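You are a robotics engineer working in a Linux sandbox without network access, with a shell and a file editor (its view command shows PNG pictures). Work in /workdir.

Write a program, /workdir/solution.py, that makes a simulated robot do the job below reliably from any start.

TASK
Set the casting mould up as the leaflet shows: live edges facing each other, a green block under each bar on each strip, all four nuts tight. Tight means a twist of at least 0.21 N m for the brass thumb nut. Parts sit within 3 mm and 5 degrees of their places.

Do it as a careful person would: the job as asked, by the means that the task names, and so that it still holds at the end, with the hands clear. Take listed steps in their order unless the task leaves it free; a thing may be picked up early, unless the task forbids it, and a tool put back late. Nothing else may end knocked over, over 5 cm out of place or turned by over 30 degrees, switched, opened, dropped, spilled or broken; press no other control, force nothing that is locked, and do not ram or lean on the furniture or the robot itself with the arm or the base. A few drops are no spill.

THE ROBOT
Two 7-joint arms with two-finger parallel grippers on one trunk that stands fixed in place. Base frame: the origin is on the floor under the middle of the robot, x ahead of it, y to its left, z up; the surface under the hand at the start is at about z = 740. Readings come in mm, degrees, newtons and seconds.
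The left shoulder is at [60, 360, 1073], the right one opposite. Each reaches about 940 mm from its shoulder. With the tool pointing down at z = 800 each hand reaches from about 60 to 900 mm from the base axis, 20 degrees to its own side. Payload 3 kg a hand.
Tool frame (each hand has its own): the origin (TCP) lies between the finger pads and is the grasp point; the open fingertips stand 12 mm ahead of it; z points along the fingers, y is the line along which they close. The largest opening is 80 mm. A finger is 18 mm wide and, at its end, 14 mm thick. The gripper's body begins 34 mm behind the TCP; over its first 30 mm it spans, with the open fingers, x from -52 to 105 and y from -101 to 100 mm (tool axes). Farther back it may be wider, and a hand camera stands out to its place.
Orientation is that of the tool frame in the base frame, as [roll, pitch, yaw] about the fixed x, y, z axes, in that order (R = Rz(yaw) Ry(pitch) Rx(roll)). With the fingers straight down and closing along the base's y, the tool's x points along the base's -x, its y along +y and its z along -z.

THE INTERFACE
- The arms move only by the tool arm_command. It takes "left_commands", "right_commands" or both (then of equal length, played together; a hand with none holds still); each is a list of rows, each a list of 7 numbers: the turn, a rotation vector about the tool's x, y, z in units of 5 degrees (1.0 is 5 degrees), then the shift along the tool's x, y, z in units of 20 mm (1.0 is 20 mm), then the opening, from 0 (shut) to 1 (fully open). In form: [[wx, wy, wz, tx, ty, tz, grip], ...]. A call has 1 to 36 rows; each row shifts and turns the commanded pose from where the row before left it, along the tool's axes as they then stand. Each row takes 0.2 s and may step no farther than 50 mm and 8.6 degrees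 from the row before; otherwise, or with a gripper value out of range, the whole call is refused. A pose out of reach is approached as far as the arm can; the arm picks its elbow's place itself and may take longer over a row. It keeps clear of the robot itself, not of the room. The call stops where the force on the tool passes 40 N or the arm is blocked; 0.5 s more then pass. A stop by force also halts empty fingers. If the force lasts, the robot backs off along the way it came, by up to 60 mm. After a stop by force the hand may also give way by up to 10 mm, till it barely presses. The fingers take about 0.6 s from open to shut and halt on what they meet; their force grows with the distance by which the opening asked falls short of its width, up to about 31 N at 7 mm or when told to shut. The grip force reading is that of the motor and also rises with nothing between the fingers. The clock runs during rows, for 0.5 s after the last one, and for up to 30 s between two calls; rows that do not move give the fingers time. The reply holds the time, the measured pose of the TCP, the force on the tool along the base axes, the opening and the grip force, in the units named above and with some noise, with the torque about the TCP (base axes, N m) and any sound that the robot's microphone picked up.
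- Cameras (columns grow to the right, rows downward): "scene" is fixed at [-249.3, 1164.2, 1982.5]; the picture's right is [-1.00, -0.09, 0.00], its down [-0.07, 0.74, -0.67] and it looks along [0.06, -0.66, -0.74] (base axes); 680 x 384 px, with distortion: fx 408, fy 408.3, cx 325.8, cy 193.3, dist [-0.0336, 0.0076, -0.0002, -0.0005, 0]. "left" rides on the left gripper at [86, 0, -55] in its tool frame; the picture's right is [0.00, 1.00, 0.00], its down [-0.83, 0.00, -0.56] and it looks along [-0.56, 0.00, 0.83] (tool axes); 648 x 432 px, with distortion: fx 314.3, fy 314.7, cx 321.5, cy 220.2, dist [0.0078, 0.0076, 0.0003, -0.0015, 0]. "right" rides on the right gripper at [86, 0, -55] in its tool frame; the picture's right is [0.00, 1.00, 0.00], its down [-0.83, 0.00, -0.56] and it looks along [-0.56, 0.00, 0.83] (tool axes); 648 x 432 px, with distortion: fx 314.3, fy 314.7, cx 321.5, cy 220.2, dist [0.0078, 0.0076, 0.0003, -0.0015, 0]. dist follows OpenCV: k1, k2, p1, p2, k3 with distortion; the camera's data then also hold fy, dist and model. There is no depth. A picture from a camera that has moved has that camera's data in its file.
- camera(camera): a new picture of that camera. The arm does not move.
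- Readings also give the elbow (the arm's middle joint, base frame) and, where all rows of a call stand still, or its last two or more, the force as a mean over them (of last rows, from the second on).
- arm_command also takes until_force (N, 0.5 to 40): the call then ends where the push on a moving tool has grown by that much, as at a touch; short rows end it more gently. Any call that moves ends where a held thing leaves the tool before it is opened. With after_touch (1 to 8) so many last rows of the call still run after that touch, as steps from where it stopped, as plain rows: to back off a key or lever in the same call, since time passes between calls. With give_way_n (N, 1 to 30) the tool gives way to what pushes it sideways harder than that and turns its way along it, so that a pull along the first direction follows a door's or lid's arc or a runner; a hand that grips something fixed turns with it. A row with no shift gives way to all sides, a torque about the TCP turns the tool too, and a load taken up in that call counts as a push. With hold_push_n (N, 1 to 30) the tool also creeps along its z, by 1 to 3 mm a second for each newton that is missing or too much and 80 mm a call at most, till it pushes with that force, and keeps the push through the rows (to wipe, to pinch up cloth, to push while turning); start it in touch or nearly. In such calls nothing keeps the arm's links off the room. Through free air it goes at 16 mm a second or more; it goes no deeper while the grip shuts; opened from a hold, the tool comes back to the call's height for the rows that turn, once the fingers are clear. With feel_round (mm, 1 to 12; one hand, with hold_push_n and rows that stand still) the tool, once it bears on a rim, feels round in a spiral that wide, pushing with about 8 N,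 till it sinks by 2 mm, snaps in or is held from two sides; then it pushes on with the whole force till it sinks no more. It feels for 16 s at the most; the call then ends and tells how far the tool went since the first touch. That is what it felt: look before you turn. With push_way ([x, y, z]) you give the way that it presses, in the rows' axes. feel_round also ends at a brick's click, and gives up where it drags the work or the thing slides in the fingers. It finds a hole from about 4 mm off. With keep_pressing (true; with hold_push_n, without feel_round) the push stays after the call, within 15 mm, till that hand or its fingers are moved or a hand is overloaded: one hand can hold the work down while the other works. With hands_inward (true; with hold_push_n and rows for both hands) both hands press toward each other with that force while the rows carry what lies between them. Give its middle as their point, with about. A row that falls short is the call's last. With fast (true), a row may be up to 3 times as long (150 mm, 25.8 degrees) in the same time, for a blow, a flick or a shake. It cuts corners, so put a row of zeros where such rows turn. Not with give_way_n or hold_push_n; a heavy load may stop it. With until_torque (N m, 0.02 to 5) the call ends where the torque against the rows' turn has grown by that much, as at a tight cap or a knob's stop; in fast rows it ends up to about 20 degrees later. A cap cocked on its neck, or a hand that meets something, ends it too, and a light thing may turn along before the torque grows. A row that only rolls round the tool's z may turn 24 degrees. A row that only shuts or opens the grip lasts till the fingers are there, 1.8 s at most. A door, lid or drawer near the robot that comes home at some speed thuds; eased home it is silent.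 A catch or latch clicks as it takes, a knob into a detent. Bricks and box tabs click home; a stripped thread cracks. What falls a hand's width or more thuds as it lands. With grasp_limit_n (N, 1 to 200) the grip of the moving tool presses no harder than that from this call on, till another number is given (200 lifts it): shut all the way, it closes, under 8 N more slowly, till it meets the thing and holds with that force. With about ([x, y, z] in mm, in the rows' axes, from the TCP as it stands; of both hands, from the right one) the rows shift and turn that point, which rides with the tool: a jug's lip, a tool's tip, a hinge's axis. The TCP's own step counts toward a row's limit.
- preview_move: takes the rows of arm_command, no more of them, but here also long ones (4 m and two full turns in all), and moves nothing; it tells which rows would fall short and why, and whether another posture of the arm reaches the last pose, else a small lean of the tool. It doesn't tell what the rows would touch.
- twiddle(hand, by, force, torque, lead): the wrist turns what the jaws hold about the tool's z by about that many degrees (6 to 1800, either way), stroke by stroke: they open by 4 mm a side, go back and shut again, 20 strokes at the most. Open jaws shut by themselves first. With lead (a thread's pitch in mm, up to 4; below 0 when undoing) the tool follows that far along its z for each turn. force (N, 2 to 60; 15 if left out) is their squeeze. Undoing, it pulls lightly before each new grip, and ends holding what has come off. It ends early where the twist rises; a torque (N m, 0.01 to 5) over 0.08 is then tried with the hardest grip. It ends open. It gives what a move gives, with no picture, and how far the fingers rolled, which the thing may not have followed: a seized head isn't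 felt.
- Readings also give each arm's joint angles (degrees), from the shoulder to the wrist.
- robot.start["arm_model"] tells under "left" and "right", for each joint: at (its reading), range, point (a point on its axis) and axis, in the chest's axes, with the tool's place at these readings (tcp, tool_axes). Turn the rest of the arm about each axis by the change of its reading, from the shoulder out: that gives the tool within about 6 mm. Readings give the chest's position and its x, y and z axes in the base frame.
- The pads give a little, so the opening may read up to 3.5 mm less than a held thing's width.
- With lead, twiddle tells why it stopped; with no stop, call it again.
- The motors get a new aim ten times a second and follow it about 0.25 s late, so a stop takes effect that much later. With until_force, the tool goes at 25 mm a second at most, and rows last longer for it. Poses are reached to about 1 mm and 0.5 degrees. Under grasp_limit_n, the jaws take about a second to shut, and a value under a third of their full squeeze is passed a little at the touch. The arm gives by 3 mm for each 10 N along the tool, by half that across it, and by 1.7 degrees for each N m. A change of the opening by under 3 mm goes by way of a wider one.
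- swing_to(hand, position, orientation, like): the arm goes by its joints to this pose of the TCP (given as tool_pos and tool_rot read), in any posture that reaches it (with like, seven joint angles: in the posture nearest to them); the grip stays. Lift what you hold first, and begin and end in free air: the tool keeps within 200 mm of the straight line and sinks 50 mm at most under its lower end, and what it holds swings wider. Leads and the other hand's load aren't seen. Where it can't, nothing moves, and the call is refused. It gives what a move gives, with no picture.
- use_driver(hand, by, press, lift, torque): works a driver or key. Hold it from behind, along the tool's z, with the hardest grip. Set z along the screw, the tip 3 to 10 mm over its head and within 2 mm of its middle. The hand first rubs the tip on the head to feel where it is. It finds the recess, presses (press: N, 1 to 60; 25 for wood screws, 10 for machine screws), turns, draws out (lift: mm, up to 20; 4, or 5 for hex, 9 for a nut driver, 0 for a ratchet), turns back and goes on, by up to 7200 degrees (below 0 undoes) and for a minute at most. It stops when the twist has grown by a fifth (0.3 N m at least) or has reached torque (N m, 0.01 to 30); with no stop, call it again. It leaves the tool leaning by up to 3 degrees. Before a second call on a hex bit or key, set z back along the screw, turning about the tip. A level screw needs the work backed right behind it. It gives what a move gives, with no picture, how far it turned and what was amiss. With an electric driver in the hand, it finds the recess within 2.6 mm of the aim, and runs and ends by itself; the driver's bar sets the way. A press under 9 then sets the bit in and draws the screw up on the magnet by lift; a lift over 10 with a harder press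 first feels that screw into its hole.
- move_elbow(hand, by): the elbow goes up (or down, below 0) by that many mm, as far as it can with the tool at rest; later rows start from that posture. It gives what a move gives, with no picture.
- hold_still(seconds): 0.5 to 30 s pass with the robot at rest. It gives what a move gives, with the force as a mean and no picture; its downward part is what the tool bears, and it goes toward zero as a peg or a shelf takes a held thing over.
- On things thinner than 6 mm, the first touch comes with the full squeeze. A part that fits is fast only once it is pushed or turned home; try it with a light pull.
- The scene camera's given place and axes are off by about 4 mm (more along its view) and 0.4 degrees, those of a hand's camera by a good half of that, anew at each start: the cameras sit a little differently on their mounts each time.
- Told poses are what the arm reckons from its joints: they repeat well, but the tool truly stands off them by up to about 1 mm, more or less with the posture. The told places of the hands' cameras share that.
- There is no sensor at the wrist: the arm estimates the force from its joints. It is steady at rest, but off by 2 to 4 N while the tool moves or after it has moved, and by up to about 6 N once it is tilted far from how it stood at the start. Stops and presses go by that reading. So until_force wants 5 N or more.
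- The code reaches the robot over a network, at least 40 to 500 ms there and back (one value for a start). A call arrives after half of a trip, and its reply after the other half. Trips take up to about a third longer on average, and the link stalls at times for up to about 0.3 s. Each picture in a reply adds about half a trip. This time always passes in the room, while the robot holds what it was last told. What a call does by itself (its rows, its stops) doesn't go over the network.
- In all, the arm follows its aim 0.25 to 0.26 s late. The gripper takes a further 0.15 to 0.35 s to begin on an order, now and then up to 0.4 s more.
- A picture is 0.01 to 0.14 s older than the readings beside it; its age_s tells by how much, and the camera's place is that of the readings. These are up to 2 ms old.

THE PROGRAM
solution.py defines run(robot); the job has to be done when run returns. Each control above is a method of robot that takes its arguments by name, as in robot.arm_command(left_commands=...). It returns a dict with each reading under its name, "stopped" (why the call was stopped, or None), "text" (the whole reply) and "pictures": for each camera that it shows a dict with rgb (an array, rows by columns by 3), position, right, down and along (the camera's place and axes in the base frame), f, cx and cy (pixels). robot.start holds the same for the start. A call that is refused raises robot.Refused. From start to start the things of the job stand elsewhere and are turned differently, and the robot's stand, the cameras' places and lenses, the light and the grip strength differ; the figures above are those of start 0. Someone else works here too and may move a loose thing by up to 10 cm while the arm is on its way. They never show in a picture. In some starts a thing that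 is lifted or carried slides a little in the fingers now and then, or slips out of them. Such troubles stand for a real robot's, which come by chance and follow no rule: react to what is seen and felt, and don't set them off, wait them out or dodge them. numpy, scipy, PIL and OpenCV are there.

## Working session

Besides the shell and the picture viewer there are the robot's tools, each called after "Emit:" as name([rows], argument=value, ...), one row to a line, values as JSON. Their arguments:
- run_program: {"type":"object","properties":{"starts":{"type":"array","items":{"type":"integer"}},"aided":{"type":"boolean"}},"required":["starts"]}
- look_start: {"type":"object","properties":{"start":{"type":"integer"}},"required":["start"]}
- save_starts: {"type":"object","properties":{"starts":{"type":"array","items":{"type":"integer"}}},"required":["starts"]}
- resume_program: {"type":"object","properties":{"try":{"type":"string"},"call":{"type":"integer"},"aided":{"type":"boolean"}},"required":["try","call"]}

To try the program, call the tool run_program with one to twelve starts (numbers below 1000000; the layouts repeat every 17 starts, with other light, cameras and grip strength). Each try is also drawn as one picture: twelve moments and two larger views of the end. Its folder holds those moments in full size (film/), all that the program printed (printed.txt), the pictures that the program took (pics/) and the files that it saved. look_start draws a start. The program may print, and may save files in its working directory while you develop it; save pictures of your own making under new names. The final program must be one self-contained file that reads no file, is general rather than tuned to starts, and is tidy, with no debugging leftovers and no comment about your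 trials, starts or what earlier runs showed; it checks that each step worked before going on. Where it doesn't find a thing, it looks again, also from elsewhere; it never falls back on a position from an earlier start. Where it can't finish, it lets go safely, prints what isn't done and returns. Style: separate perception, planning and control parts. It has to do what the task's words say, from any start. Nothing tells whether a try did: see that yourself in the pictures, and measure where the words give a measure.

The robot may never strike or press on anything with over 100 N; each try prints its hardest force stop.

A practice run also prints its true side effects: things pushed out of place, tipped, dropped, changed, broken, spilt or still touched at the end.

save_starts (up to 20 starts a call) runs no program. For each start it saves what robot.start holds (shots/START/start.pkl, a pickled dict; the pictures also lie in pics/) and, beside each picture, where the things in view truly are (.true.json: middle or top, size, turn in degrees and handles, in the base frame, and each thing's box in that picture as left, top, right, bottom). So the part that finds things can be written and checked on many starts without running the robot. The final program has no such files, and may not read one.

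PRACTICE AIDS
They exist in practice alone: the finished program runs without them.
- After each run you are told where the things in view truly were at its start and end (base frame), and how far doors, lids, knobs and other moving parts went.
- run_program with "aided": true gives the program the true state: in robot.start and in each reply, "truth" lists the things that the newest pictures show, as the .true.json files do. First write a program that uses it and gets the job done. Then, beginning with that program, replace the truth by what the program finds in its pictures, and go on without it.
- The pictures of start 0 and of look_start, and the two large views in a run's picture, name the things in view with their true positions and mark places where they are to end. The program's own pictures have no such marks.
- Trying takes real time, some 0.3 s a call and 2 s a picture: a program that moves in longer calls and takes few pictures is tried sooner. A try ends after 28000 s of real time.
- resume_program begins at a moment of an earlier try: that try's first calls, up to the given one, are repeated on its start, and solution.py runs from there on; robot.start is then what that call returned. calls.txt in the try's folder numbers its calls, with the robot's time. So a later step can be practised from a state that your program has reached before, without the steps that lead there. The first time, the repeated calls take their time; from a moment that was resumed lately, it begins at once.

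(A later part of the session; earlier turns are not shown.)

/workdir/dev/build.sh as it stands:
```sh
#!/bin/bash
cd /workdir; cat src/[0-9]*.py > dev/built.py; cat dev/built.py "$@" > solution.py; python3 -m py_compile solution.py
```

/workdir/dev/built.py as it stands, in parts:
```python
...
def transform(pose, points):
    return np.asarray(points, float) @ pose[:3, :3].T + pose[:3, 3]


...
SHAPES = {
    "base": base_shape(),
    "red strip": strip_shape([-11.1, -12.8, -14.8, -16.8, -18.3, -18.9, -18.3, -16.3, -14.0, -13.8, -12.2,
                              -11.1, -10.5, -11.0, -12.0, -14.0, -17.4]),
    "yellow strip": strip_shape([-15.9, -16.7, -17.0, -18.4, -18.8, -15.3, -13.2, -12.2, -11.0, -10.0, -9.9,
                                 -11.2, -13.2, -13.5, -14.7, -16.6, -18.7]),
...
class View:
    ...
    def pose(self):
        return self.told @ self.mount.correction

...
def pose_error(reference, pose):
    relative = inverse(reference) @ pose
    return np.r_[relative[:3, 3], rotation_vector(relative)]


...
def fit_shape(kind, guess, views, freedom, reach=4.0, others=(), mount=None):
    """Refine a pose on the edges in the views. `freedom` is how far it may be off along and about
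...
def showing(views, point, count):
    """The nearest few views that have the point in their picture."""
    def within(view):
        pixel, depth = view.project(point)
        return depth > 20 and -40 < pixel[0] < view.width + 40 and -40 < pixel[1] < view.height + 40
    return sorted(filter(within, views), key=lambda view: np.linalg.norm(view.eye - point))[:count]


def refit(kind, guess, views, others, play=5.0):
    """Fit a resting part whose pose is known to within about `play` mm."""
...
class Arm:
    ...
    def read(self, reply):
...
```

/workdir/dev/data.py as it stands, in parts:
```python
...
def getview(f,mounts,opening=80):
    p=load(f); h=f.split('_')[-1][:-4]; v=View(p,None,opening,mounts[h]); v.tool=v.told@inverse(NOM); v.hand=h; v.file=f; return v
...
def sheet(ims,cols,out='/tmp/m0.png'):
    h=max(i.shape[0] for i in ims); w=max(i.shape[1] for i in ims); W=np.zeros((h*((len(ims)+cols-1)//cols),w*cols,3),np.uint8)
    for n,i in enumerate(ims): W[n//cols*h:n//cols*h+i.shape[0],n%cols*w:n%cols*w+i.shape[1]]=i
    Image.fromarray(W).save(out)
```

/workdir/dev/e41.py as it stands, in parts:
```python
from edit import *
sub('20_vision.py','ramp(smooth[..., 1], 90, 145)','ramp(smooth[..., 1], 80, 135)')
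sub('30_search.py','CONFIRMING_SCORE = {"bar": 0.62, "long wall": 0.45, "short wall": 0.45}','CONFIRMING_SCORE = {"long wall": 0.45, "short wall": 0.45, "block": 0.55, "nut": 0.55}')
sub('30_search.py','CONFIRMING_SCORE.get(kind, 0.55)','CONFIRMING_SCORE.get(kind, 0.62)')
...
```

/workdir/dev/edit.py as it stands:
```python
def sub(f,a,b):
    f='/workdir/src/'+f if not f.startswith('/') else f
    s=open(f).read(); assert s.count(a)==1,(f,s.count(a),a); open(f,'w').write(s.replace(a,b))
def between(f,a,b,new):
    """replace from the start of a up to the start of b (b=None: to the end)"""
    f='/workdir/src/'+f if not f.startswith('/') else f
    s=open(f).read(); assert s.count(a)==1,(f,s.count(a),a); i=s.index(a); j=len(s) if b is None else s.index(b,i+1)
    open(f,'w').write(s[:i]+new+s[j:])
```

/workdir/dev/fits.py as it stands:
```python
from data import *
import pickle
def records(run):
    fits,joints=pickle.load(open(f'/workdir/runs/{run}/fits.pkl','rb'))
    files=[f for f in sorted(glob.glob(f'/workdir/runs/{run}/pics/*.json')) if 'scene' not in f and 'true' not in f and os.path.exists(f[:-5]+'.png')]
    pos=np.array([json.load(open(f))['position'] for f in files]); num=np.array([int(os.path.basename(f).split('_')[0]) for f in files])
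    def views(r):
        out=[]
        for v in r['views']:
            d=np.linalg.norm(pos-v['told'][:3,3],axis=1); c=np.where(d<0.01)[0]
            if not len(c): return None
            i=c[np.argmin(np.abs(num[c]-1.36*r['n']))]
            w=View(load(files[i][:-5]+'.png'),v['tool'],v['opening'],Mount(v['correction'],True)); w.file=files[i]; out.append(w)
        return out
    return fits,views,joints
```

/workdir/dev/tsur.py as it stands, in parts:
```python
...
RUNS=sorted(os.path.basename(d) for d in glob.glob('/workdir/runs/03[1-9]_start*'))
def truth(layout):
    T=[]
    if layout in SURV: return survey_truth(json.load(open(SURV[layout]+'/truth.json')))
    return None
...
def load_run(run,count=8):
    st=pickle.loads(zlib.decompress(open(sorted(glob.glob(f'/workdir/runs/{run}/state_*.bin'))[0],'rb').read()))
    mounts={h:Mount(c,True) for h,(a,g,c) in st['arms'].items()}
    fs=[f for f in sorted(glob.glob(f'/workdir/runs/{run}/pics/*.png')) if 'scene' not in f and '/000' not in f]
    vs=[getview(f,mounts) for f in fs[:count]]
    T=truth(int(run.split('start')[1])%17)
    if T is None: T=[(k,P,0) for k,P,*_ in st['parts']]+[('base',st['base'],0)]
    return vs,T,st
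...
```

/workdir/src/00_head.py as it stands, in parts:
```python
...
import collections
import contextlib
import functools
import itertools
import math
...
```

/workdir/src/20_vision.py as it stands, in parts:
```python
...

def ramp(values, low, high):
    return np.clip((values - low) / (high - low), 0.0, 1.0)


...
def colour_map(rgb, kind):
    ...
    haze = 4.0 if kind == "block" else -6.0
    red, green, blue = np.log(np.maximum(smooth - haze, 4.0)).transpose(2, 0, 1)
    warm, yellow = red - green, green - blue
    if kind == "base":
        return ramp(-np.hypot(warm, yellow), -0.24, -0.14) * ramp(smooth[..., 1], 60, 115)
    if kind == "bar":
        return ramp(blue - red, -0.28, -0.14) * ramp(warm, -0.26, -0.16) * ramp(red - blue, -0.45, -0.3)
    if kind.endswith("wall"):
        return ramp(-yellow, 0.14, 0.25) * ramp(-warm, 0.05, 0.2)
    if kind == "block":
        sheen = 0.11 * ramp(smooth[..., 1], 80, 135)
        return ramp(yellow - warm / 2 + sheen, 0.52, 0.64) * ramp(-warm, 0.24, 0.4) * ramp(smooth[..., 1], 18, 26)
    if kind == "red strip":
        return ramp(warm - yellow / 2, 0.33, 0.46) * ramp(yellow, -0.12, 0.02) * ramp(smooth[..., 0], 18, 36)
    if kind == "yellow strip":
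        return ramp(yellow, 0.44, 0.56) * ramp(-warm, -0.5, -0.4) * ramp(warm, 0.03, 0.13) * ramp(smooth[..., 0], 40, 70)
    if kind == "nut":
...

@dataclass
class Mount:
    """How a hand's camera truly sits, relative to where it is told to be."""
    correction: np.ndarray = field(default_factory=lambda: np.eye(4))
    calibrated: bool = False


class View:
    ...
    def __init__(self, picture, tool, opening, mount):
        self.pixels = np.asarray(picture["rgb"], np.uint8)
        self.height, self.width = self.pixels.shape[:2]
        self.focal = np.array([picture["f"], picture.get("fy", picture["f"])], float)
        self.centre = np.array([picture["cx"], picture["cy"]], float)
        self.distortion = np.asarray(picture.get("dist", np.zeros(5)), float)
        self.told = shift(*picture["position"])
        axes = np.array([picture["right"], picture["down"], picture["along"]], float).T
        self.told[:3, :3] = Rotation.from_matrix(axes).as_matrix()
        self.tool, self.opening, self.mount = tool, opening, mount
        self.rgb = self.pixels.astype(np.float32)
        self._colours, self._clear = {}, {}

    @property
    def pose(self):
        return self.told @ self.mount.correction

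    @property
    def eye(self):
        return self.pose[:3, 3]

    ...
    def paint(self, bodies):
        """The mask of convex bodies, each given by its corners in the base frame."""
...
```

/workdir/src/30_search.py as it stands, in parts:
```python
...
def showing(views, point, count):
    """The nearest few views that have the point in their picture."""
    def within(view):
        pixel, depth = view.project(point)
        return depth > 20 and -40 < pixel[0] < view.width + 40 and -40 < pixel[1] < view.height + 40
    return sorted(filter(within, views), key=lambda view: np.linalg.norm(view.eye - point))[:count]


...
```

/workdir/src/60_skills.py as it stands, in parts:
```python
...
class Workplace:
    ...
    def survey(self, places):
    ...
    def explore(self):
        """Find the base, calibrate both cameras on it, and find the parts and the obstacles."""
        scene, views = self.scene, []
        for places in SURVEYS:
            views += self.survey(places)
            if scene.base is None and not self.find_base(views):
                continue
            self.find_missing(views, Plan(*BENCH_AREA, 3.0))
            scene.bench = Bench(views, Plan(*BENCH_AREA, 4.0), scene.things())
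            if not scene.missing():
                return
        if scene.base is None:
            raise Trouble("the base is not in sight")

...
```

View /tmp/m0.png

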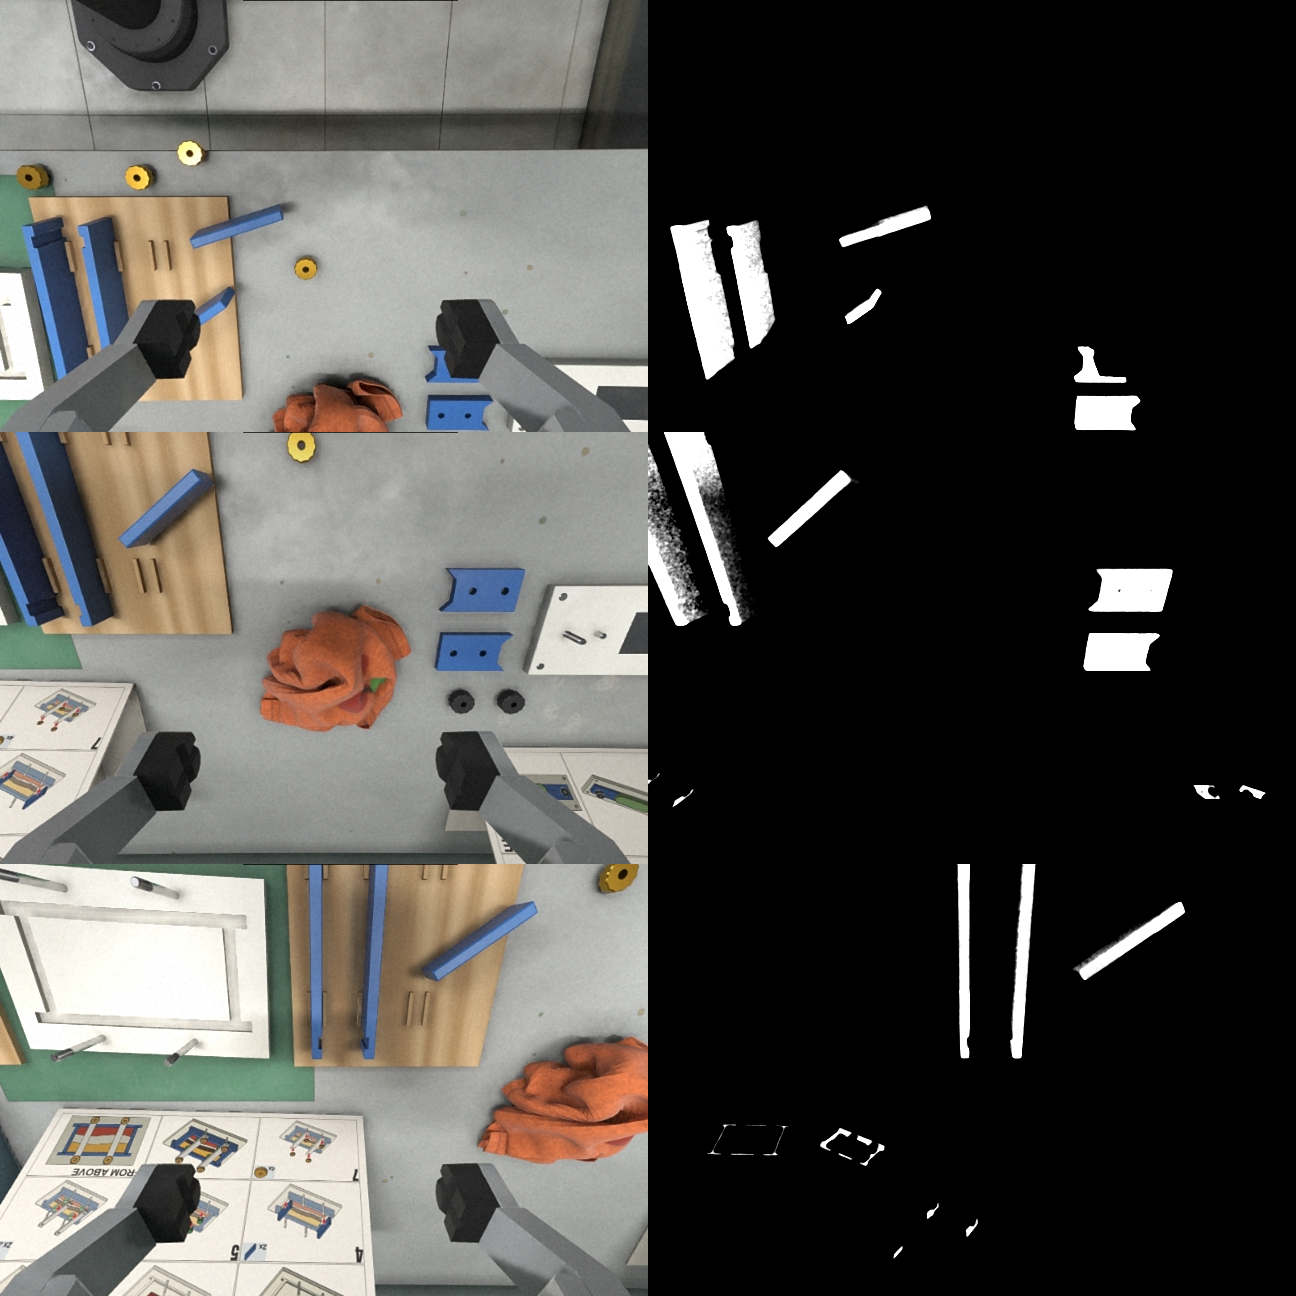

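```bash
cd /workdir/dev && mkdir -p bak/v6 && cp ../src/*.py bak/v6/ && grep -n "mount\|Mount" ../src/*.py | grep -v "^../src/20" ; cat ../src/35_bench.py; cat ../src/50_arm.py
```

```text
../src/50_arm.py:41:        self.mount = Mount()
../src/50_arm.py:164:        return View(picture, self.pose, self.width, self.mount)
../src/60_skills.py:115:        fit = fit_shape("base", self.scene.base, views, (5, 5, 0.6, 0.05, 0.05, 3), 8.0, mount=arm.mount)
../src/60_skills.py:116:        arm.mount.calibrated = fit.support > 0.4
../src/60_skills.py:117:        if arm.mount.calibrated:
../src/60_skills.py:120:            arm.mount.correction = np.eye(4)
../src/60_skills.py:121:        return arm.mount.calibrated

# ======================================================================================
# Perception, 3: what else is on the bench
# ======================================================================================

LEAFLET_WIDTH, LEAFLET_LENGTH, LEAFLET_LEAN = 420.0, 300.0, 60.0
MAT_SIZE, BOARD_SIZE = (420.0, 372.0), (300.0, 246.0)
BASKET_HEIGHT, CLOTH_HEIGHT, RIB_HEIGHT = 102.0, 70.0, 7.5


def leaflet_points(foot, across, up):
    """A grid of points on the face of the leaflet, whose lower edge runs along the foot's y."""
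    rise, side = np.meshgrid(up, across, indexing="ij")
    return transform(foot @ turn(y=-LEAFLET_LEAN), np.dstack([rise, side, 0 * rise]))


def find_leaflet(views, base):
    """The foot of the leaning plane behind the base on which all views show the same drawing."""
    views = showing(views, base[:3, 3] + (250, 0, 60), 5)
    greys = [np.log(view.rgb[..., 1] + 20.0) for view in views]

    def laid(foot, across, up):
        for view, grey in zip(views, greys):
            pixels = view.project(leaflet_points(foot, across, up))[0]
            yield view.sample(grey, pixels), (view.sample(view.clear, pixels) > 0.99).astype(np.float32)

    def agreement(foot):
        details = [(grey - cv2.blur(grey * seen, (9, 9)) / (cv2.blur(seen, (9, 9)) + 1e-6)) * seen
                   for grey, seen in laid(foot, np.arange(-170, 171, 4.0), np.arange(10, 200, 4.0))]
        own = sum(np.sum(detail ** 2) for detail in details)
        return (np.sum(sum(details) ** 2) - own) / (own + 1e-6)

    middle = shift(*base[:2, 3], TABLE_Z)
    foot = max((middle @ shift(x) @ turn(z=angle) for x in range(110, 300, 5) for angle in range(-15, 16, 3)),
               key=agreement)
    if agreement(foot) < 0.15:
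        return None
    across = np.arange(-340, 341, 4.0)
    pictures = list(laid(foot, across, np.arange(10, 160, 4.0)))
    steps = sum(((grey[:, 3:] - grey[:, :-3]) * seen[:, 3:] * seen[:, :-3]).clip(-0.3, 0.3).sum(axis=0)
                for grey, seen in pictures)
    span = round(LEAFLET_WIDTH / 4)
    return foot @ shift(y=across[(steps[:-span] - steps[span:]).argmax()] + 6 + LEAFLET_WIDTH / 2)


def patches(mask, plan, least):
    """The mask without what is narrower than `least` mm."""
    size = round(least / plan.cell) | 1
    closed = cv2.morphologyEx(mask.astype(np.uint8), cv2.MORPH_CLOSE, np.ones((3, 3), np.uint8))
    return cv2.morphologyEx(closed, cv2.MORPH_OPEN, cv2.getStructuringElement(cv2.MORPH_ELLIPSE, (size, size)))


def filled(mask):
    """The mask with each of its patches grown to its convex hull."""
    result = np.zeros_like(mask)
    for outline in cv2.findContours(mask, cv2.RETR_EXTERNAL, cv2.CHAIN_APPROX_SIMPLE)[0]:
        cv2.fillConvexPoly(result, cv2.convexHull(outline), 1)
    return result


def sheets(image, plan, size, count):
    """The masks of up to `count` rectangles of a known size that stand out in the image."""
    found = plan.peaks(image.astype(np.float32), patch_template, *size, count)
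    return [(np.abs((plan.xy - (x, y)) @ turn(z=angle)[:2, :2]) < np.divide(size, 2)).all(axis=2)
            for strength, x, y, angle in found if strength > 0.35]


class Bench:
    """The bench apart from the parts: how high it is, and where there is room to put a thing down."""

    def __init__(self, views, plan, things):
        def seen(kind, *heights):
            return plan.lay(views, lambda view: view.colour(kind), [TABLE_Z + height for height in heights])

        self.plan = plan
        parts = plan.cover(things[1:], 6)
        cloth = patches((seen("cloth", 12) > 0.35) & ~parts, plan, 50)
        basket = filled(patches(seen("basket", 20, 100) > 0.5, plan, 75))
        inward = cv2.distanceTransform(cloth, cv2.DIST_L2, 3) * plan.cell
        self.height = TABLE_Z + np.maximum(cloth * np.minimum(CLOTH_HEIGHT, 20 + 1.3 * inward),
                                           BASKET_HEIGHT * cv2.dilate(basket, np.ones((5, 5), np.uint8)))
        self.room, self.ribbed = np.zeros_like(parts), np.zeros_like(parts)
        for mat in sheets(np.where(plan.cover(things, 0), 0.7, seen("mat", 0)), plan, MAT_SIZE, 1):
            self.room |= mat
        wood = seen("wood", BOARD_HEIGHT)
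        grey = plan.lay(views, lambda view: np.log(view.rgb[..., 1] + 20.0), [TABLE_Z + BOARD_HEIGHT + 3])
        lines = cv2.morphologyEx(grey, cv2.MORPH_BLACKHAT, np.ones((5, 5), np.uint8)) > 0.15
        for board in sheets(np.where(parts, 0.6, wood), plan, BOARD_SIZE, 2):
            self.height[board] = np.maximum(self.height[board], TABLE_Z + BOARD_HEIGHT)
            inner = cv2.erode(board.astype(np.uint8), np.ones((9, 9), np.uint8)) > 0
            ribbed = (inner & lines & ~plan.cover(things, 20)).sum() > 8
            self.room[board], self.ribbed[inner] = not ribbed, ribbed
        self.leaflet = find_leaflet(views, things[0][1])
        self.points = self.raised_points()

    def is_ribbed(self, point):
        column, row = np.clip(np.round((point - self.plan.low) / self.plan.cell), 0, np.subtract(self.ribbed.shape[::-1], 1))
        return bool(self.ribbed[int(row), int(column)])

    def raised_points(self):
        """Points on all that stands above the table."""
        covered = self.height > TABLE_Z
        points = [np.c_[self.plan.xy[covered], self.height[covered]]]
        for z in np.arange(TABLE_Z + 15, self.height.max(), 12.0):
            above = (self.height > z).astype(np.uint8)
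            rim = above > cv2.erode(above, np.ones((3, 3), np.uint8))
            points.append(np.c_[self.plan.xy[rim], np.full(rim.sum(), z)])
        if self.leaflet is not None:
            half = LEAFLET_WIDTH / 2 + 5
            face = leaflet_points(self.leaflet, np.arange(-half, half + 1, 8.0), np.arange(0, LEAFLET_LENGTH, 8.0))
            points += [face.reshape(-1, 3)]
            points += [edge + self.leaflet[:3, 0] * depth for edge in (face[:, 0], face[:, -1]) for depth in (15, 30, 45, 60)]
        return np.vstack(points)

# ======================================================================================
# Control, 1: one arm with its gripper and camera
# ======================================================================================

TOUCH = 7.0
STRONGEST_GRIP = 200.0


class Trouble(Exception):
    """A step didn't go as planned."""


class NoWay(Trouble):
    """A move is out of reach or blocked; nothing has moved."""


def rows_between(poses, grip, step=48.0, angle=8.3):
    """Rows of arm_command that lead through the poses, from the first one on."""
    rows = []
    for start, end in zip(poses, poses[1:]):
        twist = rotation_vector(inverse(start) @ end)
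        count = max(1, math.ceil(max(distance(start, end) / step, np.linalg.norm(twist) / angle)))
        for i in range(count):
            axes = (start @ turn(*(twist * i / count)))[:3, :3]
            rows.append([*(twist / count / 5), *(axes.T @ (end[:3, 3] - start[:3, 3]) / count / 20), grip])
    return np.array(rows).tolist()


def roll_rows(angle, pace, grip):
    count = max(1, math.ceil(abs(angle) / pace))
    return [[0, 0, angle / count / 5, 0, 0, 0, grip]] * count


class Arm:
    """`pose` is where the tool is measured to be, `aim` where it was last sent.
    `load` is the part between the fingers and `hold` how they hold it."""

    def __init__(self, robot, side):
        self.robot, self.side = robot, side
        self.mount = Mount()
        self.grip = 1.0
        self.load, self.hold = None, None
        self.read(robot.start)
        self.aim = self.pose

    def read(self, reply):
        self.pose = shift(*reply[f"{self.side}_tool_pos"])
        self.pose[:3, :3] = Rotation.from_euler("xyz", reply[f"{self.side}_tool_rot"], degrees=True).as_matrix()
        self.force = np.array(reply[f"{self.side}_force"], float)
        self.torque = np.array(reply[f"{self.side}_torque"], float)
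        self.width = reply[f"{self.side}_width"]
        self.joints = np.array(reply[f"{self.side}_joint angles"], float)
        self.stopped = reply.get("stopped")
        self.short = "out of reach" in reply.get("text", "")
        if self.load:
            self.load.pose = self.pose @ inverse(self.hold.pose)

    @property
    def wound(self):
        """How far the last joint stands from the middle of its range, anticlockwise from above."""
        return (self.joints[6] + 45.0) * (1 if self.side == "left" else -1)

    @property
    def twist(self):
        return twist_and_lean(self.side, self.aim, self.wound)[0]

    @property
    def contorted(self):
        """Whether the elbow or the forearm has swung far round, or the tool has not followed its aim.
        With an empty hand, an elbow that has merely strayed to one side counts too."""
        strayed = abs(self.wound - self.twist) > 34 + 0.8 * wrist_swivel(self.side, self.aim) or abs(self.joints[0]) > 120
        return ((np.abs(self.joints[[0, 2, 4]]) > (145, 120, 110)).any() or distance(self.aim, self.pose) > 6.0
                or strayed and not self.load)

    @property
    def boxes(self):
        return hand_boxes(self.width, self.load and (self.load.kind, inverse(self.hold.pose)))

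    def send(self, rows, end, **options):
        """Play the rows, which end at the given pose; False if something stopped the arm."""
        for first in range(0, len(rows), 36):
            self.read(self.robot.arm_command(**{f"{self.side}_commands": rows[first:first + 36]}, **options))
            if self.stopped:
                break
        self.aim = self.pose if self.stopped else end
        return not self.stopped

    def move(self, *poses, step=48.0, rest=0, **options):
        rows = rows_between([self.aim, *poses] + [poses[-1]] * rest, self.grip, step)
        return self.send(rows, poses[-1], **options)

    def glide(self, *poses):
        """Move through free air and come to rest."""
        if not self.move(*poses, rest=1):
            raise Trouble(f"the {self.side} arm was stopped: {self.stopped}")
        if distance(self.aim, self.pose) > 6.0 or angle_between(self.aim, self.pose) > 4.0:
            raise Trouble(f"the {self.side} arm fell short")
        if not self.short:
            position = self.pose[:3, 3] + np.clip(self.aim[:3, 3] - self.pose[:3, 3], -0.7, 0.7)
            self.aim = turn(*np.clip(rotation_vector(self.aim @ inverse(self.pose)), -0.35, 0.35)) @ self.pose
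            self.aim[:3, 3] = position

    def swing(self, pose):
        """Go by the joints to a pose high in the air, with the elbow up and the wrist unwound."""
        angles = Rotation.from_matrix(pose[:3, :3]).as_euler("xyz", degrees=True)
        posture = [-azimuth(self.side, pose[:3, 3]), -15, 0, 135, 0, 60, 0]
        self.read(self.robot.swing_to(hand=self.side, position=pose[:3, 3].tolist(), orientation=angles.tolist(),
                                      like=posture))
        self.aim = self.pose

    def reaches(self, *poses):
        samples = poses[::-4][::-1]
        rows = rows_between([self.aim, *samples], self.grip, 400.0, 60.0)
        return "every row is in reach" in self.robot.preview_move(**{f"{self.side}_commands": rows})["text"]

    def lower(self, goal, gently=8.0):
        """Go straight to the goal, slowly at the end, unless something is touched first.
        Returns how far above the goal the tool stands."""
        back = self.aim[:3, 3] - goal[:3, 3]
        near = shift(*(unit(back) * min(gently, np.linalg.norm(back)))) @ goal
        rows = rows_between([self.aim, near], self.grip, 5.0) + rows_between([near, goal], self.grip, 2.0)
        self.send(rows, goal, until_force=TOUCH)
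        return self.pose[2, 3] - goal[2, 3]

    def press_along(self, pose, force):
        """Slide level to above the pose while pressing down, so that a part can drop into its seat."""
        level = raised(pose, self.aim[2, 3] - pose[2, 3])
        self.move(level, step=1.0, rest=2, hold_push_n=force, push_way=(self.aim[:3, :3].T @ -UP).tolist())
        self.aim = raised(self.aim, self.pose[2, 3] - self.aim[2, 3])

    def roll(self, angle, pace=23.0, **options):
        """Turn about the tool's own axis, by at most `pace` degrees a row; False if stopped."""
        return self.send(roll_rows(angle, pace, self.grip), self.aim @ turn(z=angle), **options)

    def regrip(self, width, angle, drop, force):
        """Open to a width, roll by an angle, go down by `drop` and shut again."""
        grip, self.grip = width / FULL_OPENING, 0.0
        rows = [[0] * 6 + [grip], *roll_rows(angle, 23.0, grip), [0] * 5 + [drop / 20, grip], [0] * 6 + [grip], [0] * 7]
        return self.send(rows, self.aim @ turn(z=angle) @ shift(z=drop), grasp_limit_n=force)

    def open_to(self, width):
        self.load = None
        self.grip = float(np.clip(width / FULL_OPENING, 0.0, 1.0))
        self.move(self.aim)

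    def close(self, force=STRONGEST_GRIP):
        self.grip = 0.0
        self.move(self.aim, grasp_limit_n=force)

    def holds_width(self, width):
        return -5.0 < self.width - width < 3.5

    def take(self, part, pose, hold):
        """Shut the fingers on a part that has this pose; they centre it between them."""
        self.close()
        if not self.holds_width(hold.width):
            raise Trouble(f"the fingers missed a {part.kind}")
        taken = inverse(pose) @ self.pose
        self.load, self.hold = part, replace(hold, pose=taken @ shift(y=(inverse(taken) @ hold.pose)[1, 3]))

    def look(self):
        picture = self.robot.camera(camera=self.side)["pictures"][self.side]
        return View(picture, self.pose, self.width, self.mount)
```

```bash
cd /workdir/dev && cat ../src/00_head.py && python3 - <<'E'
from edit import *
sub('00_head.py','import contextlib\n','import contextlib\nimport functools\n')
sub('20_vision.py','''@dataclass
class Mount:
    """How a hand's camera truly sits, relative to where it is told to be."""
    correction: np.ndarray = field(default_factory=lambda: np.eye(4))
    calibrated: bool = False
''','''def white_balance(views):
    """Gains for red, green and blue that give the grey bench its usual tone in one camera's pictures."""
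    pixels = np.concatenate([cv2.blur(view.pixels, (4, 4))[::4, ::4].reshape(-1, 3) for view in views]).astype(float)
    pixels = pixels[(pixels.min(axis=1) > 40) & (pixels.max(axis=1) < 245)]
    shades, cast = np.diff(np.log(pixels)), np.zeros(2)
    for radius in (0.35, 0.2, 0.12, 0.12):
        grey = np.linalg.norm(shades - cast, axis=1) < radius
        if not grey.any():
            return np.ones(3)
        cast = np.median(shades[grey], axis=0)
    tone = np.median(pixels[grey, 1]) * np.exp([-cast[0], 0.0, cast[1]])
    gains = BENCH_GREY / tone
    return gains * max(1.0, 0.88 / gains.min())


@dataclass
class Mount:
    """How a hand's camera truly sits, relative to where it is told to be, and its white balance."""
    correction: np.ndarray = field(default_factory=lambda: np.eye(4))
    calibrated: bool = False
    gains: np.ndarray = field(default_factory=lambda: np.ones(3))
''')
sub('20_vision.py','''        self.rgb = self.pixels.astype(np.float32)
        self._colours, self._clear = {}, {}
''','''        self._colours, self._clear = {}, {}

    @functools.cached_property
    def rgb(self):
        return np.minimum(self.pixels * self.mount.gains, 255 * self.mount.gains.min()).astype(np.float32)
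''')
sub('20_vision.py','def ramp(values','BENCH_GREY = np.array([140.0, 145.0, 145.0])\n\n\ndef ramp(values')
sub('60_skills.py','''            views += self.survey(places)
            if scene.base is None and not''','''            views += self.survey(places)
            for arm in self.arms.values():
                if own := [view for view in views if view.mount is arm.mount]:
                    arm.mount.gains = white_balance(own)
            if scene.base is None and not''')
E
cd .. && dev/build.sh dev/log.py && cd dev && python3 - <<'E'
import re
s=open('tsur.py').read()
s=s.replace("    T=truth(int","    for h,m in mounts.items(): m.gains=white_balance([v for v in vs[:8] if v.hand==h])\n    T=truth(int")
open('tsur.py','w').write(s)
s=open('fits.py').read()
s=s.replace("    def views(r):","    m={'left':Mount(),'right':Mount()}; sv=[getview(f[:-5]+'.png',m) for f in files if '/000' not in f][:8]\n    G={h:white_balance([v for v in sv if v.hand==h]) for h in m}\n    def views(r):").replace("Mount(v['correction'],True)","Mount(v['correction'],True,G[files[i].split('_')[-1][:-5]])")
open('fits.py','w').write(s)
E
cat > t34.py <<'E'
from tsur import *
I=[];O=[]
for run in RUNS:
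    vs,T,st=load_run(run,14)
    # refit the walls to get exact masks
    for v in vs:
        sm=cv2.GaussianBlur(v.rgb,(0,0),0.7); r,g,b=np.log(np.maximum(sm+6,4)).transpose(2,0,1); X=np.dstack([r-g,g-b,sm[...,1]])
        m=v.paint([transform(P,s.corners) for k,P,_ in T if k.endswith('wall') for s in SHAPES[k].solids])
        inner=(cv2.erode(m,np.ones((7,7),np.uint8))*v.clear)>0
        I.append(X[inner][::3])
        ring=((cv2.dilate(m,np.ones((61,61),np.uint8))-cv2.dilate(m,np.ones((11,11),np.uint8)))*v.clear)>0
        O.append(X[ring][::6])
I=np.concatenate(I);O=np.concatenate(O); print(len(I),len(O)); np.savez('/tmp/wall.npz',I=I,O=O)
ims=[]
for lo,hi in ((0,30),(30,50),(50,80),(80,110),(110,300)):
    H=[np.histogram2d(A[(A[:,2]>=lo)&(A[:,2]<hi),1],A[(A[:,2]>=lo)&(A[:,2]<hi),0],bins=100,range=[(-.5,.5),(-.5,.5)])[0] for A in (O,I)]
    im=np.dstack([np.log1p(H[0])*35,np.log1p(H[1])*35,0*H[0]]).clip(0,255).astype(np.uint8); im=cv2.resize(im,None,fx=5,fy=5,interpolation=cv2.INTER_NEAREST)
    im[::50,:,2]=200; im[:,::50,2]=200; im[250]=255; im[:,250]=255; ims.append(im)
sheet(ims,3)
E
python3 t34.py
```

```text
"""Set up the casting mould: strips, long walls, short walls, blocks, bars, nuts.

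The file has five parts: geometry, perception, planning, control and the job itself.
Lengths are in mm and angles in degrees; a pose is a 4 x 4 matrix in the robot's base frame.
"""
import collections
import contextlib
import functools
import itertools
import math
from dataclasses import dataclass, field, replace

import cv2
import numpy as np
from scipy.spatial import ConvexHull
from scipy.spatial.transform import Rotation

631030 724602
```

View /tmp/m0.png

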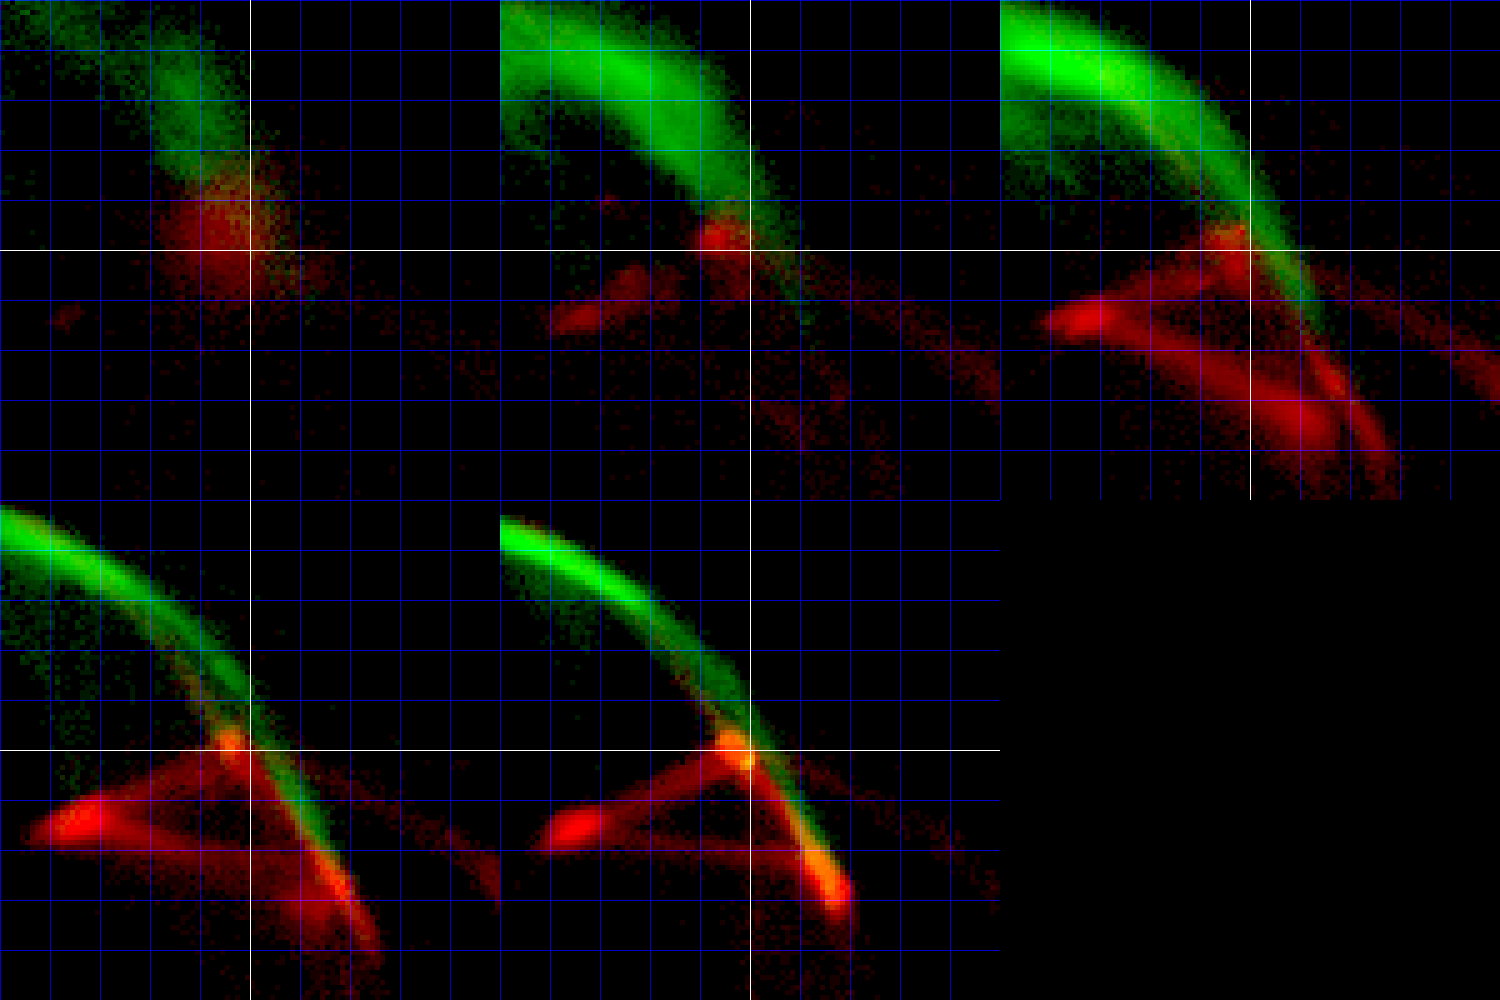

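```bash
cd /workdir/dev && python3 - <<'E'
from edit import *
sub('20_vision.py','''        return ramp(-yellow, 0.14, 0.25) * ramp(-warm, 0.05, 0.2)''','''        return ramp(-yellow + 0.06 * ramp(smooth[..., 1], 20, 35), 0.14, 0.25) * ramp(-warm, -0.12, -0.02)''')
E
cd .. && dev/build.sh dev/log.py && cd dev && K="long wall,short wall" python3 tsur.py
python3 - <<'E'
from edit import *
sub('30_search.py','''    """The nearest few views that have the point in their picture."""''','''    """The nearest few views that have the point in their picture; of one camera alone if it has several,
    since the two arms don't quite agree on places."""''')
sub('30_search.py','''    return sorted(filter(within, views), key=lambda view: np.linalg.norm(view.eye - point))[:count]
''','''    near = sorted(filter(within, views), key=lambda view: np.linalg.norm(view.eye - point))
    alike = [view for view in near if view.mount is near[0].mount]
    return (alike if len(alike) > 2 else near)[:count]
''')
E
cd .. && dev/build.sh dev/log.py && cd dev && python3 tsur.py
```

```text
== 031_start21 long wa: 0.65 0.56 short w: 0.93 0.82
== 031_start23 long wa: 0.78 0.70 short w: 0.86 0.72(d3)
== 031_start25 long wa: 0.70 0.60 short w: 0.86 0.81 ||F0.31@[ 832 -408  773]
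== 031_start27 long wa: 0.80 0.66(d5) short w: 0.96(d6) 0.80
== 031_start28 long wa: 0.84 0.78 short w: 0.97 0.84
== 031_start29 long wa: 0.79 0.43(d4) short w: 0.93 0.88 ||F0.40@[ 731 -407  774]
== 031_start31 long wa: 0.74 0.63 short w: 0.74 0.68
== 031_start32 long wa: 0.84 0.83 short w: 0.92 0.84
== 032_start23 long wa: 0.77 0.71 short w: 0.86 0.65
== 032_start34 long wa: 0.69 0.67 short w: 0.82 0.78
== 032_start35 long wa: 0.68 0.64 short w: 0.68 0.66
== 032_start36 long wa: 0.87 0.74 short w: 0.87 0.83
== 032_start37 long wa: 0.76 0.70 short w: 0.81(d3) 0.63
== 032_start39 long wa: 0.46 0.42 short w: 0.56(d4) 0.46
== 032_start41 long wa: 0.79 0.73 short w: 0.93 0.90
== 032_start43 long wa: 0.75 0.74 short w: 0.89 0.86
== 032_start44 long wa: 0.81 0.78 ||F0.34@[536 630 769] short w: 0.97(d7) 0.96
== 032_start46 long wa: 0.74 0.66 short w: 0.96 0.92
== 032_start47 long wa: 0.81 0.69 short w: 0.90 0.90
== 032_start50 long wa: 0.84 0.79 short w: 0.87 0.82
== 031_start21 long wa: 0.69 0.56 ||F0.31@[797 316 770] short w: 0.94 0.90 red str: 0.87 yellow : 0.88 bar: 0.89 0.84 ||F0.55@[ 989 -151  758] block: 0.96 0.94 0.89 0.83 nut: 0.95 0.94 0.92 0.87
== 031_start23 long wa: 0.78 0.70 short w: 0.86 0.72(d3) red str: 0.79 yellow : 0.95 bar: 0.96 0.91 ||F0.59@[ 877 -485  747] block: 0.92 0.92 0.91 0.90 nut: 0.90(d4) 0.83 0.80 F0.78@[272 439 748]
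== 031_start25 long wa: 0.80 0.75 short w: 0.92 0.88 ||F0.31@[ 832 -408  773] red str: 0.66 yellow : 0.80 bar: 0.83 0.73 ||F0.58@[ 875 -479  755] block: 0.83(d3) 0.82 0.79 0.73 nut: 0.91 0.89 0.85 0.75
== 031_start27 long wa: 0.80 0.66(d5) short w: 0.96(d6) 0.80 red str: 0.92 yellow : 0.93 bar: 0.85 0.84 ||F0.51@[1044 -477  745] block: 0.96 0.94 0.93 0.92(d4) nut: 0.93(d4) 0.89 0.85(d3) 0.81
== 031_start28 long wa: 0.84 0.64 short w: 0.97 0.90 red str: 0.84 yellow : 0.81 bar: 0.81 0.78 ||F0.48@[ 900 -493  755] block: 0.93 0.80 0.76 0.72 nut: 0.92 0.90 F0.88@[458 303 755] 0.87
== 031_start29 long wa: 0.79 0.43(d4) short w: 0.95 0.88 ||F0.40@[ 731 -407  774] red str: 0.89 yellow : 0.97 bar: 0.96 0.95 ||F0.80@[ 839 -490  756] block: 0.96 0.94(d5) 0.92 0.91 nut: 0.93 F0.92@[388 499 747] 0.90 0.88
== 031_start31 long wa: 0.80 0.75 short w: 0.88 0.68 red str: 0.94 yellow : 0.96 bar: 0.97 0.97 ||F0.71@[ 886 -485  756] block: 0.97 0.94(d5) 0.82 0.80 ||F0.71@[959 -55 751] nut: 0.98 0.92 0.92 0.83
== 031_start32 long wa: 0.78 0.74 short w: 0.90 0.84 red str: 0.92 yellow : 0.95 bar: 0.93 0.88 ||F0.67@[575 370 742] block: 0.96 0.94 0.92 0.90(d6) nut: 0.95 F0.95@[382 253 746] 0.91 0.86(d3)
== 032_start23 long wa: 0.77 0.71 short w: 0.86 0.65 red str: 0.86 yellow : 0.95 bar: 0.97 0.89 ||F0.62@[ 871 -477  754] block: 0.94 0.92 0.92 0.90 nut: 0.87(d4) 0.82 F0.81@[272 439 748] 0.55
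== 032_start34 long wa: 0.69 0.64 short w: 0.90 0.77 red str: 0.97 yellow : 0.91 bar: 0.96 0.96 ||F0.61@[729 754 759] block: 0.97 0.97 0.93 0.89 nut: 0.91 0.82 0.78 0.77
== 032_start35 long wa: 0.76 0.68 short w: 0.68 0.66 red str: 0.92 yellow : 0.77 bar: 0.94 0.77 ||F0.51@[635 706 750] block: 0.93 0.72 0.68 0.66 nut: 0.91 0.90 F0.75@[444 372 756] 0.66
== 032_start36 long wa: 0.88 0.80 short w: 0.84 0.83 red str: 0.96 yellow : 0.96 bar: 0.94 0.88 ||F0.67@[817 767 746] block: 0.97 0.97 0.96 0.95 ||F0.37@[1076  -29  760] nut: 0.95 0.91 0.86 0.86
== 032_start37 long wa: 0.76 0.70 short w: 0.81(d3) 0.63 red str: 0.93 yellow : 0.97 bar: 0.87 0.86 ||F0.52@[ 856 -481  756] block: 0.96 0.93 0.91 0.85 nut: F0.88@[503 489 746] 0.83 0.75 0.70
== 032_start39 long wa: 0.55(d3) 0.46 short w: 0.56(d4) 0.46 red str: 0.61 yellow : 0.68 bar: 0.75 0.73 ||F0.69@[ 854 -423  759] block: 0.80 0.79 0.58 0.55 nut: 0.70(d4) 0.64(d3) 0.55(d6) 0.48
== 032_start41 long wa: 0.82 0.82 short w: 0.95 0.91 red str: 0.54(d8)(a179) yellow : 0.93 bar: 0.88 0.79 ||F0.54@[680 787 753] block: 0.94 0.91 0.90 0.88 nut: 0.95 0.93 0.90 0.66
== 032_start43 long wa: 0.81 0.80 short w: 0.89 0.86 red str: 0.95 yellow : 0.96 bar: 0.88 0.88 ||F0.66@[ 654 -261  751] block: 0.98 0.90 0.83 0.76 nut: 0.95 0.95(d9) F0.92@[727 538 747] 0.79
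== 032_start44 long wa: 0.81 0.78 ||F0.34@[536 630 769] short w: 0.97(d7) 0.96 red str: 0.84 yellow : 0.93 bar: 0.84 0.78 ||F0.47@[288 460 745] block: 0.93 0.84 0.83 0.82 nut: 0.96 0.93(d4) 0.90 0.84
== 032_start46 long wa: 0.74 0.66 short w: 0.96 0.89 red str: 0.92 yellow : 0.95 bar: 0.96 0.96 ||F0.53@[623 852 755] block: 0.96 0.93(d10) 0.93 0.89 nut: 0.92 0.88 F0.87@[386 499 747] 0.86
== 032_start47 long wa: 0.81 0.69 short w: 0.98 0.90 red str: 0.92 yellow : 0.96 bar: 0.98 0.94 ||F0.52@[ 827 -467  747] block: 0.97 0.94 0.91 0.76 nut: 0.93 0.92 0.90 0.89
== 032_start50 long wa: 0.82 0.82 short w: 0.87 0.82 red str: 0.95 yellow : 0.96 bar: 0.97 0.90 ||F0.56@[679 787 757] block: 0.97 0.96 0.93 0.92 nut: 0.94 0.93 0.91 0.86
```

```bash
cd /workdir/dev && cat > t35.py <<'E'
from tsur import *
def one(run):
    vs,T,st=load_run(run,14); B=[P for k,P,_ in T if k=='base'][0]; out=run
    for h in ('left','right'):
        own=[v for v in vs[:8] if v.hand==h]; cal=[v for v in vs[8:] if v.hand==h]; m=cal[0].mount; old=m.correction.copy()
        for name,views in (('3',cal),('7',cal+own)):
            m.correction=np.eye(4); m.calibrated=False
            f=fit_shape('base',st['base'],views,(5,5,.6,.05,.05,3),8.0,mount=m); m.calibrated=True
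            sc=[]
            for k,P,t in T:
                near=showing(own,P[:3,3],4)
                if k!='base' and t<3 and len(near)>1 and (P[1,3]>B[1,3])==(h=='left'): sc.append(refit(k,P,near,[(a,b) for a,b,_ in T if b is not P],4.0).support)
            out+=f'\n  {h[0]}{name} sup{f.support:.2f} err{f.pose[:3,3]-B[:3,3]} {pose_error(np.eye(4),m.correction)} parts {np.mean(sc):.2f}'
    return out
from multiprocessing import Pool
with Pool(2) as p:
    for o in p.imap(one,[r for r in RUNS if r.startswith('032')]): print(o)
E
python3 t35.py
```

```text
032_start23
  l3 sup0.91 err[-0.45  0.49  0.49] [ 1.16  2.44 -0.52 -0.18 -0.03  0.04] parts 0.69
  l7 sup0.94 err[-0.48  0.54  0.56] [ 2.25  2.49 -0.65 -0.18 -0.25  0.2 ] parts 0.76
  r3 sup0.94 err[-0.24 -0.22 -0.86] [ 0.64  1.36 -0.59 -0.32  0.01 -0.05] parts 0.92
  r7 sup0.96 err[-0.26 -0.29 -0.82] [ 0.34  1.35 -0.65 -0.31  0.08  0.  ] parts 0.92
032_start34
  l3 sup0.94 err[0.  0.  0.1] [ 3.44  0.56 -3.87  0.11 -0.39 -0.1 ] parts 0.78
  l7 sup0.95 err[-0.05  0.12  0.28] [ 3.14  0.67 -4.17  0.12 -0.34 -0.36] parts 0.85
  r3 sup0.95 err[-0.72 -1.07 -0.58] [-0.06 -0.72  3.92 -0.18  0.08  0.3 ] parts 0.94
  r7 sup0.97 err[-0.66 -1.13 -0.58] [-0.57 -0.08  3.78 -0.05  0.18  0.13] parts 0.96
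032_start35
  l3 sup0.94 err[-0.36 -0.51 -0.02] [-0.12  0.04 -0.22 -0.18 -0.11  0.08] parts 0.85
  l7 sup0.94 err[-0.38 -0.43  0.1 ] [-0.56  0.32 -0.43 -0.13 -0.03 -0.06] parts 0.86
  r3 sup0.95 err[1.75 0.7  0.22] [-0.69  0.3   6.12 -0.04  0.25  0.12] parts 0.92
  r7 sup0.97 err[1.75 0.66 0.19] [-0.74  0.64  6.07  0.04  0.26 -0.02] parts 0.92
032_start36
  l3 sup0.93 err[-0.34  0.45 -0.48] [ 0.82  3.71 -0.6  -0.13  0.09 -0.02] parts 0.88
  l7 sup0.95 err[-0.34  0.51 -0.34] [ 1.33  3.58 -0.77 -0.17 -0.02 -0.04] parts 0.88
  r3 sup0.95 err[-0.43 -0.42  0.34] [-0.79  2.32 -1.75 -0.06 -0.37  0.27] parts 0.95
  r7 sup0.97 err[-0.48 -0.41  0.55] [-1.57  1.97 -1.86 -0.15 -0.2   0.13] parts 0.94
032_start37
  l3 sup0.92 err[ 0.04 -0.09 -0.44] [ 2.3   0.98  1.75 -0.05 -0.28  0.16] parts 0.70
  l7 sup0.90 err[ 0.03  0.07 -0.22] [ 2.09  1.42  1.33  0.01 -0.24 -0.13] parts 0.84
  r3 sup0.93 err[-0.77  0.11 -0.26] [ 1.2   1.42  1.56 -0.    0.1  -0.02] parts 0.90
  r7 sup0.96 err[-0.77  0.05 -0.14] [ 1.31  1.79  1.35  0.06  0.08 -0.  ] parts 0.91
032_start39
  l3 sup0.93 err[-0.67  1.49  0.82] [ 1.62  0.66  0.79  0.02 -0.26  0.5 ] parts 0.54
  l7 sup0.96 err[-0.7   1.44  0.78] [-0.42  0.44  0.84 -0.02  0.17 -0.22] parts 0.89
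  r3 sup0.94 err[ 1.41 -0.08  0.75] [ 1.84 -0.3  -0.84 -0.24 -0.34  0.19] parts 0.69
  r7 sup0.95 err[1.41 0.   0.62] [ 1.22 -0.31 -0.78 -0.24 -0.21 -0.27] parts 0.96
032_start41
  l3 sup0.94 err[ 0.41 -0.19 -0.48] [-1.64  0.25 -2.12  0.27  0.23  0.14] parts 0.86
  l7 sup0.96 err[ 0.43 -0.18 -0.55] [-1.39  0.24 -2.1   0.27  0.19  0.08] parts 0.86
  r3 sup0.95 err[-0.29  1.67  0.42] [-0.04  0.34  2.51 -0.08  0.1   0.1 ] parts 0.84
  r7 sup0.96 err[-0.33  1.65  0.62] [-0.64  0.4   2.3  -0.09  0.23 -0.17] parts 0.94
032_start43
  l3 sup0.95 err[-0.79 -0.43 -0.06] [ 2.05  0.97 -0.68 -0.08 -0.03  0.22] parts 0.88
  l7 sup0.97 err[-0.88 -0.42  0.11] [ 1.71  0.42 -0.75 -0.2   0.03  0.08] parts 0.87
  r3 sup0.94 err[ 0.19  0.01 -0.71] [ 0.93 -0.83  0.92  0.24  0.03  0.06] parts 0.92
  r7 sup0.96 err[ 0.19  0.02 -0.76] [ 0.67 -0.75  1.    0.26  0.08 -0.13] parts 0.93
032_start44
  l3 sup0.95 err[-0.12  1.15 -0.76] [-2.38 -0.97 -3.25 -0.03  0.03 -0.01] parts 0.89
  l7 sup0.97 err[-0.11  1.16 -0.65] [-2.07 -0.99 -3.38 -0.05 -0.03  0.04] parts 0.89
  r3 sup0.92 err[-1.3  -0.04 -0.47] [-0.56  1.07  2.47 -0.06 -0.03  0.07] parts 0.89
  r7 sup0.90 err[-1.35 -0.02 -0.42] [-0.18  0.89  2.47 -0.11 -0.1   0.1 ] parts 0.90
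032_start46
  l3 sup0.95 err[-0.   -0.73 -1.08] [-1.36 -0.36  2.62  0.19  0.15 -0.23] parts 0.84
  l7 sup0.97 err[ 0.01 -0.75 -0.91] [-0.63 -0.27  2.46  0.19  0.   -0.07] parts 0.85
  r3 sup0.94 err[-0.29  0.14 -0.15] [ 0.06  0.92 -1.85  0.1   0.15 -0.04] parts 0.93
  r7 sup0.96 err[-0.24  0.1  -0.11] [-0.72  1.41 -1.96  0.19  0.3  -0.1 ] parts 0.94
032_start47
  l3 sup0.94 err[-0.58  0.48  1.  ] [-0.2   3.59 -2.19 -0.34  0.18  0.16] parts 0.89
  l7 sup0.96 err[-0.57  0.48  1.04] [-0.66  3.77 -2.24 -0.31  0.28  0.02] parts 0.89
  r3 sup0.94 err[ 0.42  0.21 -0.02] [-0.73  0.22 -4.81  0.05 -0.08  0.03] parts 0.94
  r7 sup0.98 err[ 0.44  0.17 -0.01] [-1.26  0.43 -4.87  0.09  0.03 -0.05] parts 0.93
032_start50
  l3 sup0.95 err[-0.24 -0.15 -0.33] [ 1.28  0.09  1.83 -0.27  0.13 -0.07] parts 0.88
  l7 sup0.97 err[-0.23 -0.13 -0.28] [ 0.71  0.42  1.71 -0.2   0.26 -0.18] parts 0.88
  r3 sup0.95 err[-0.04 -0.9   0.34] [ 1.23 -0.04 -0.55  0.05  0.12  0.05] parts 0.94
  r7 sup0.96 err[ 0.04 -0.93  0.27] [ 1.16  0.55 -0.6   0.18  0.12  0.14] parts 0.94
```

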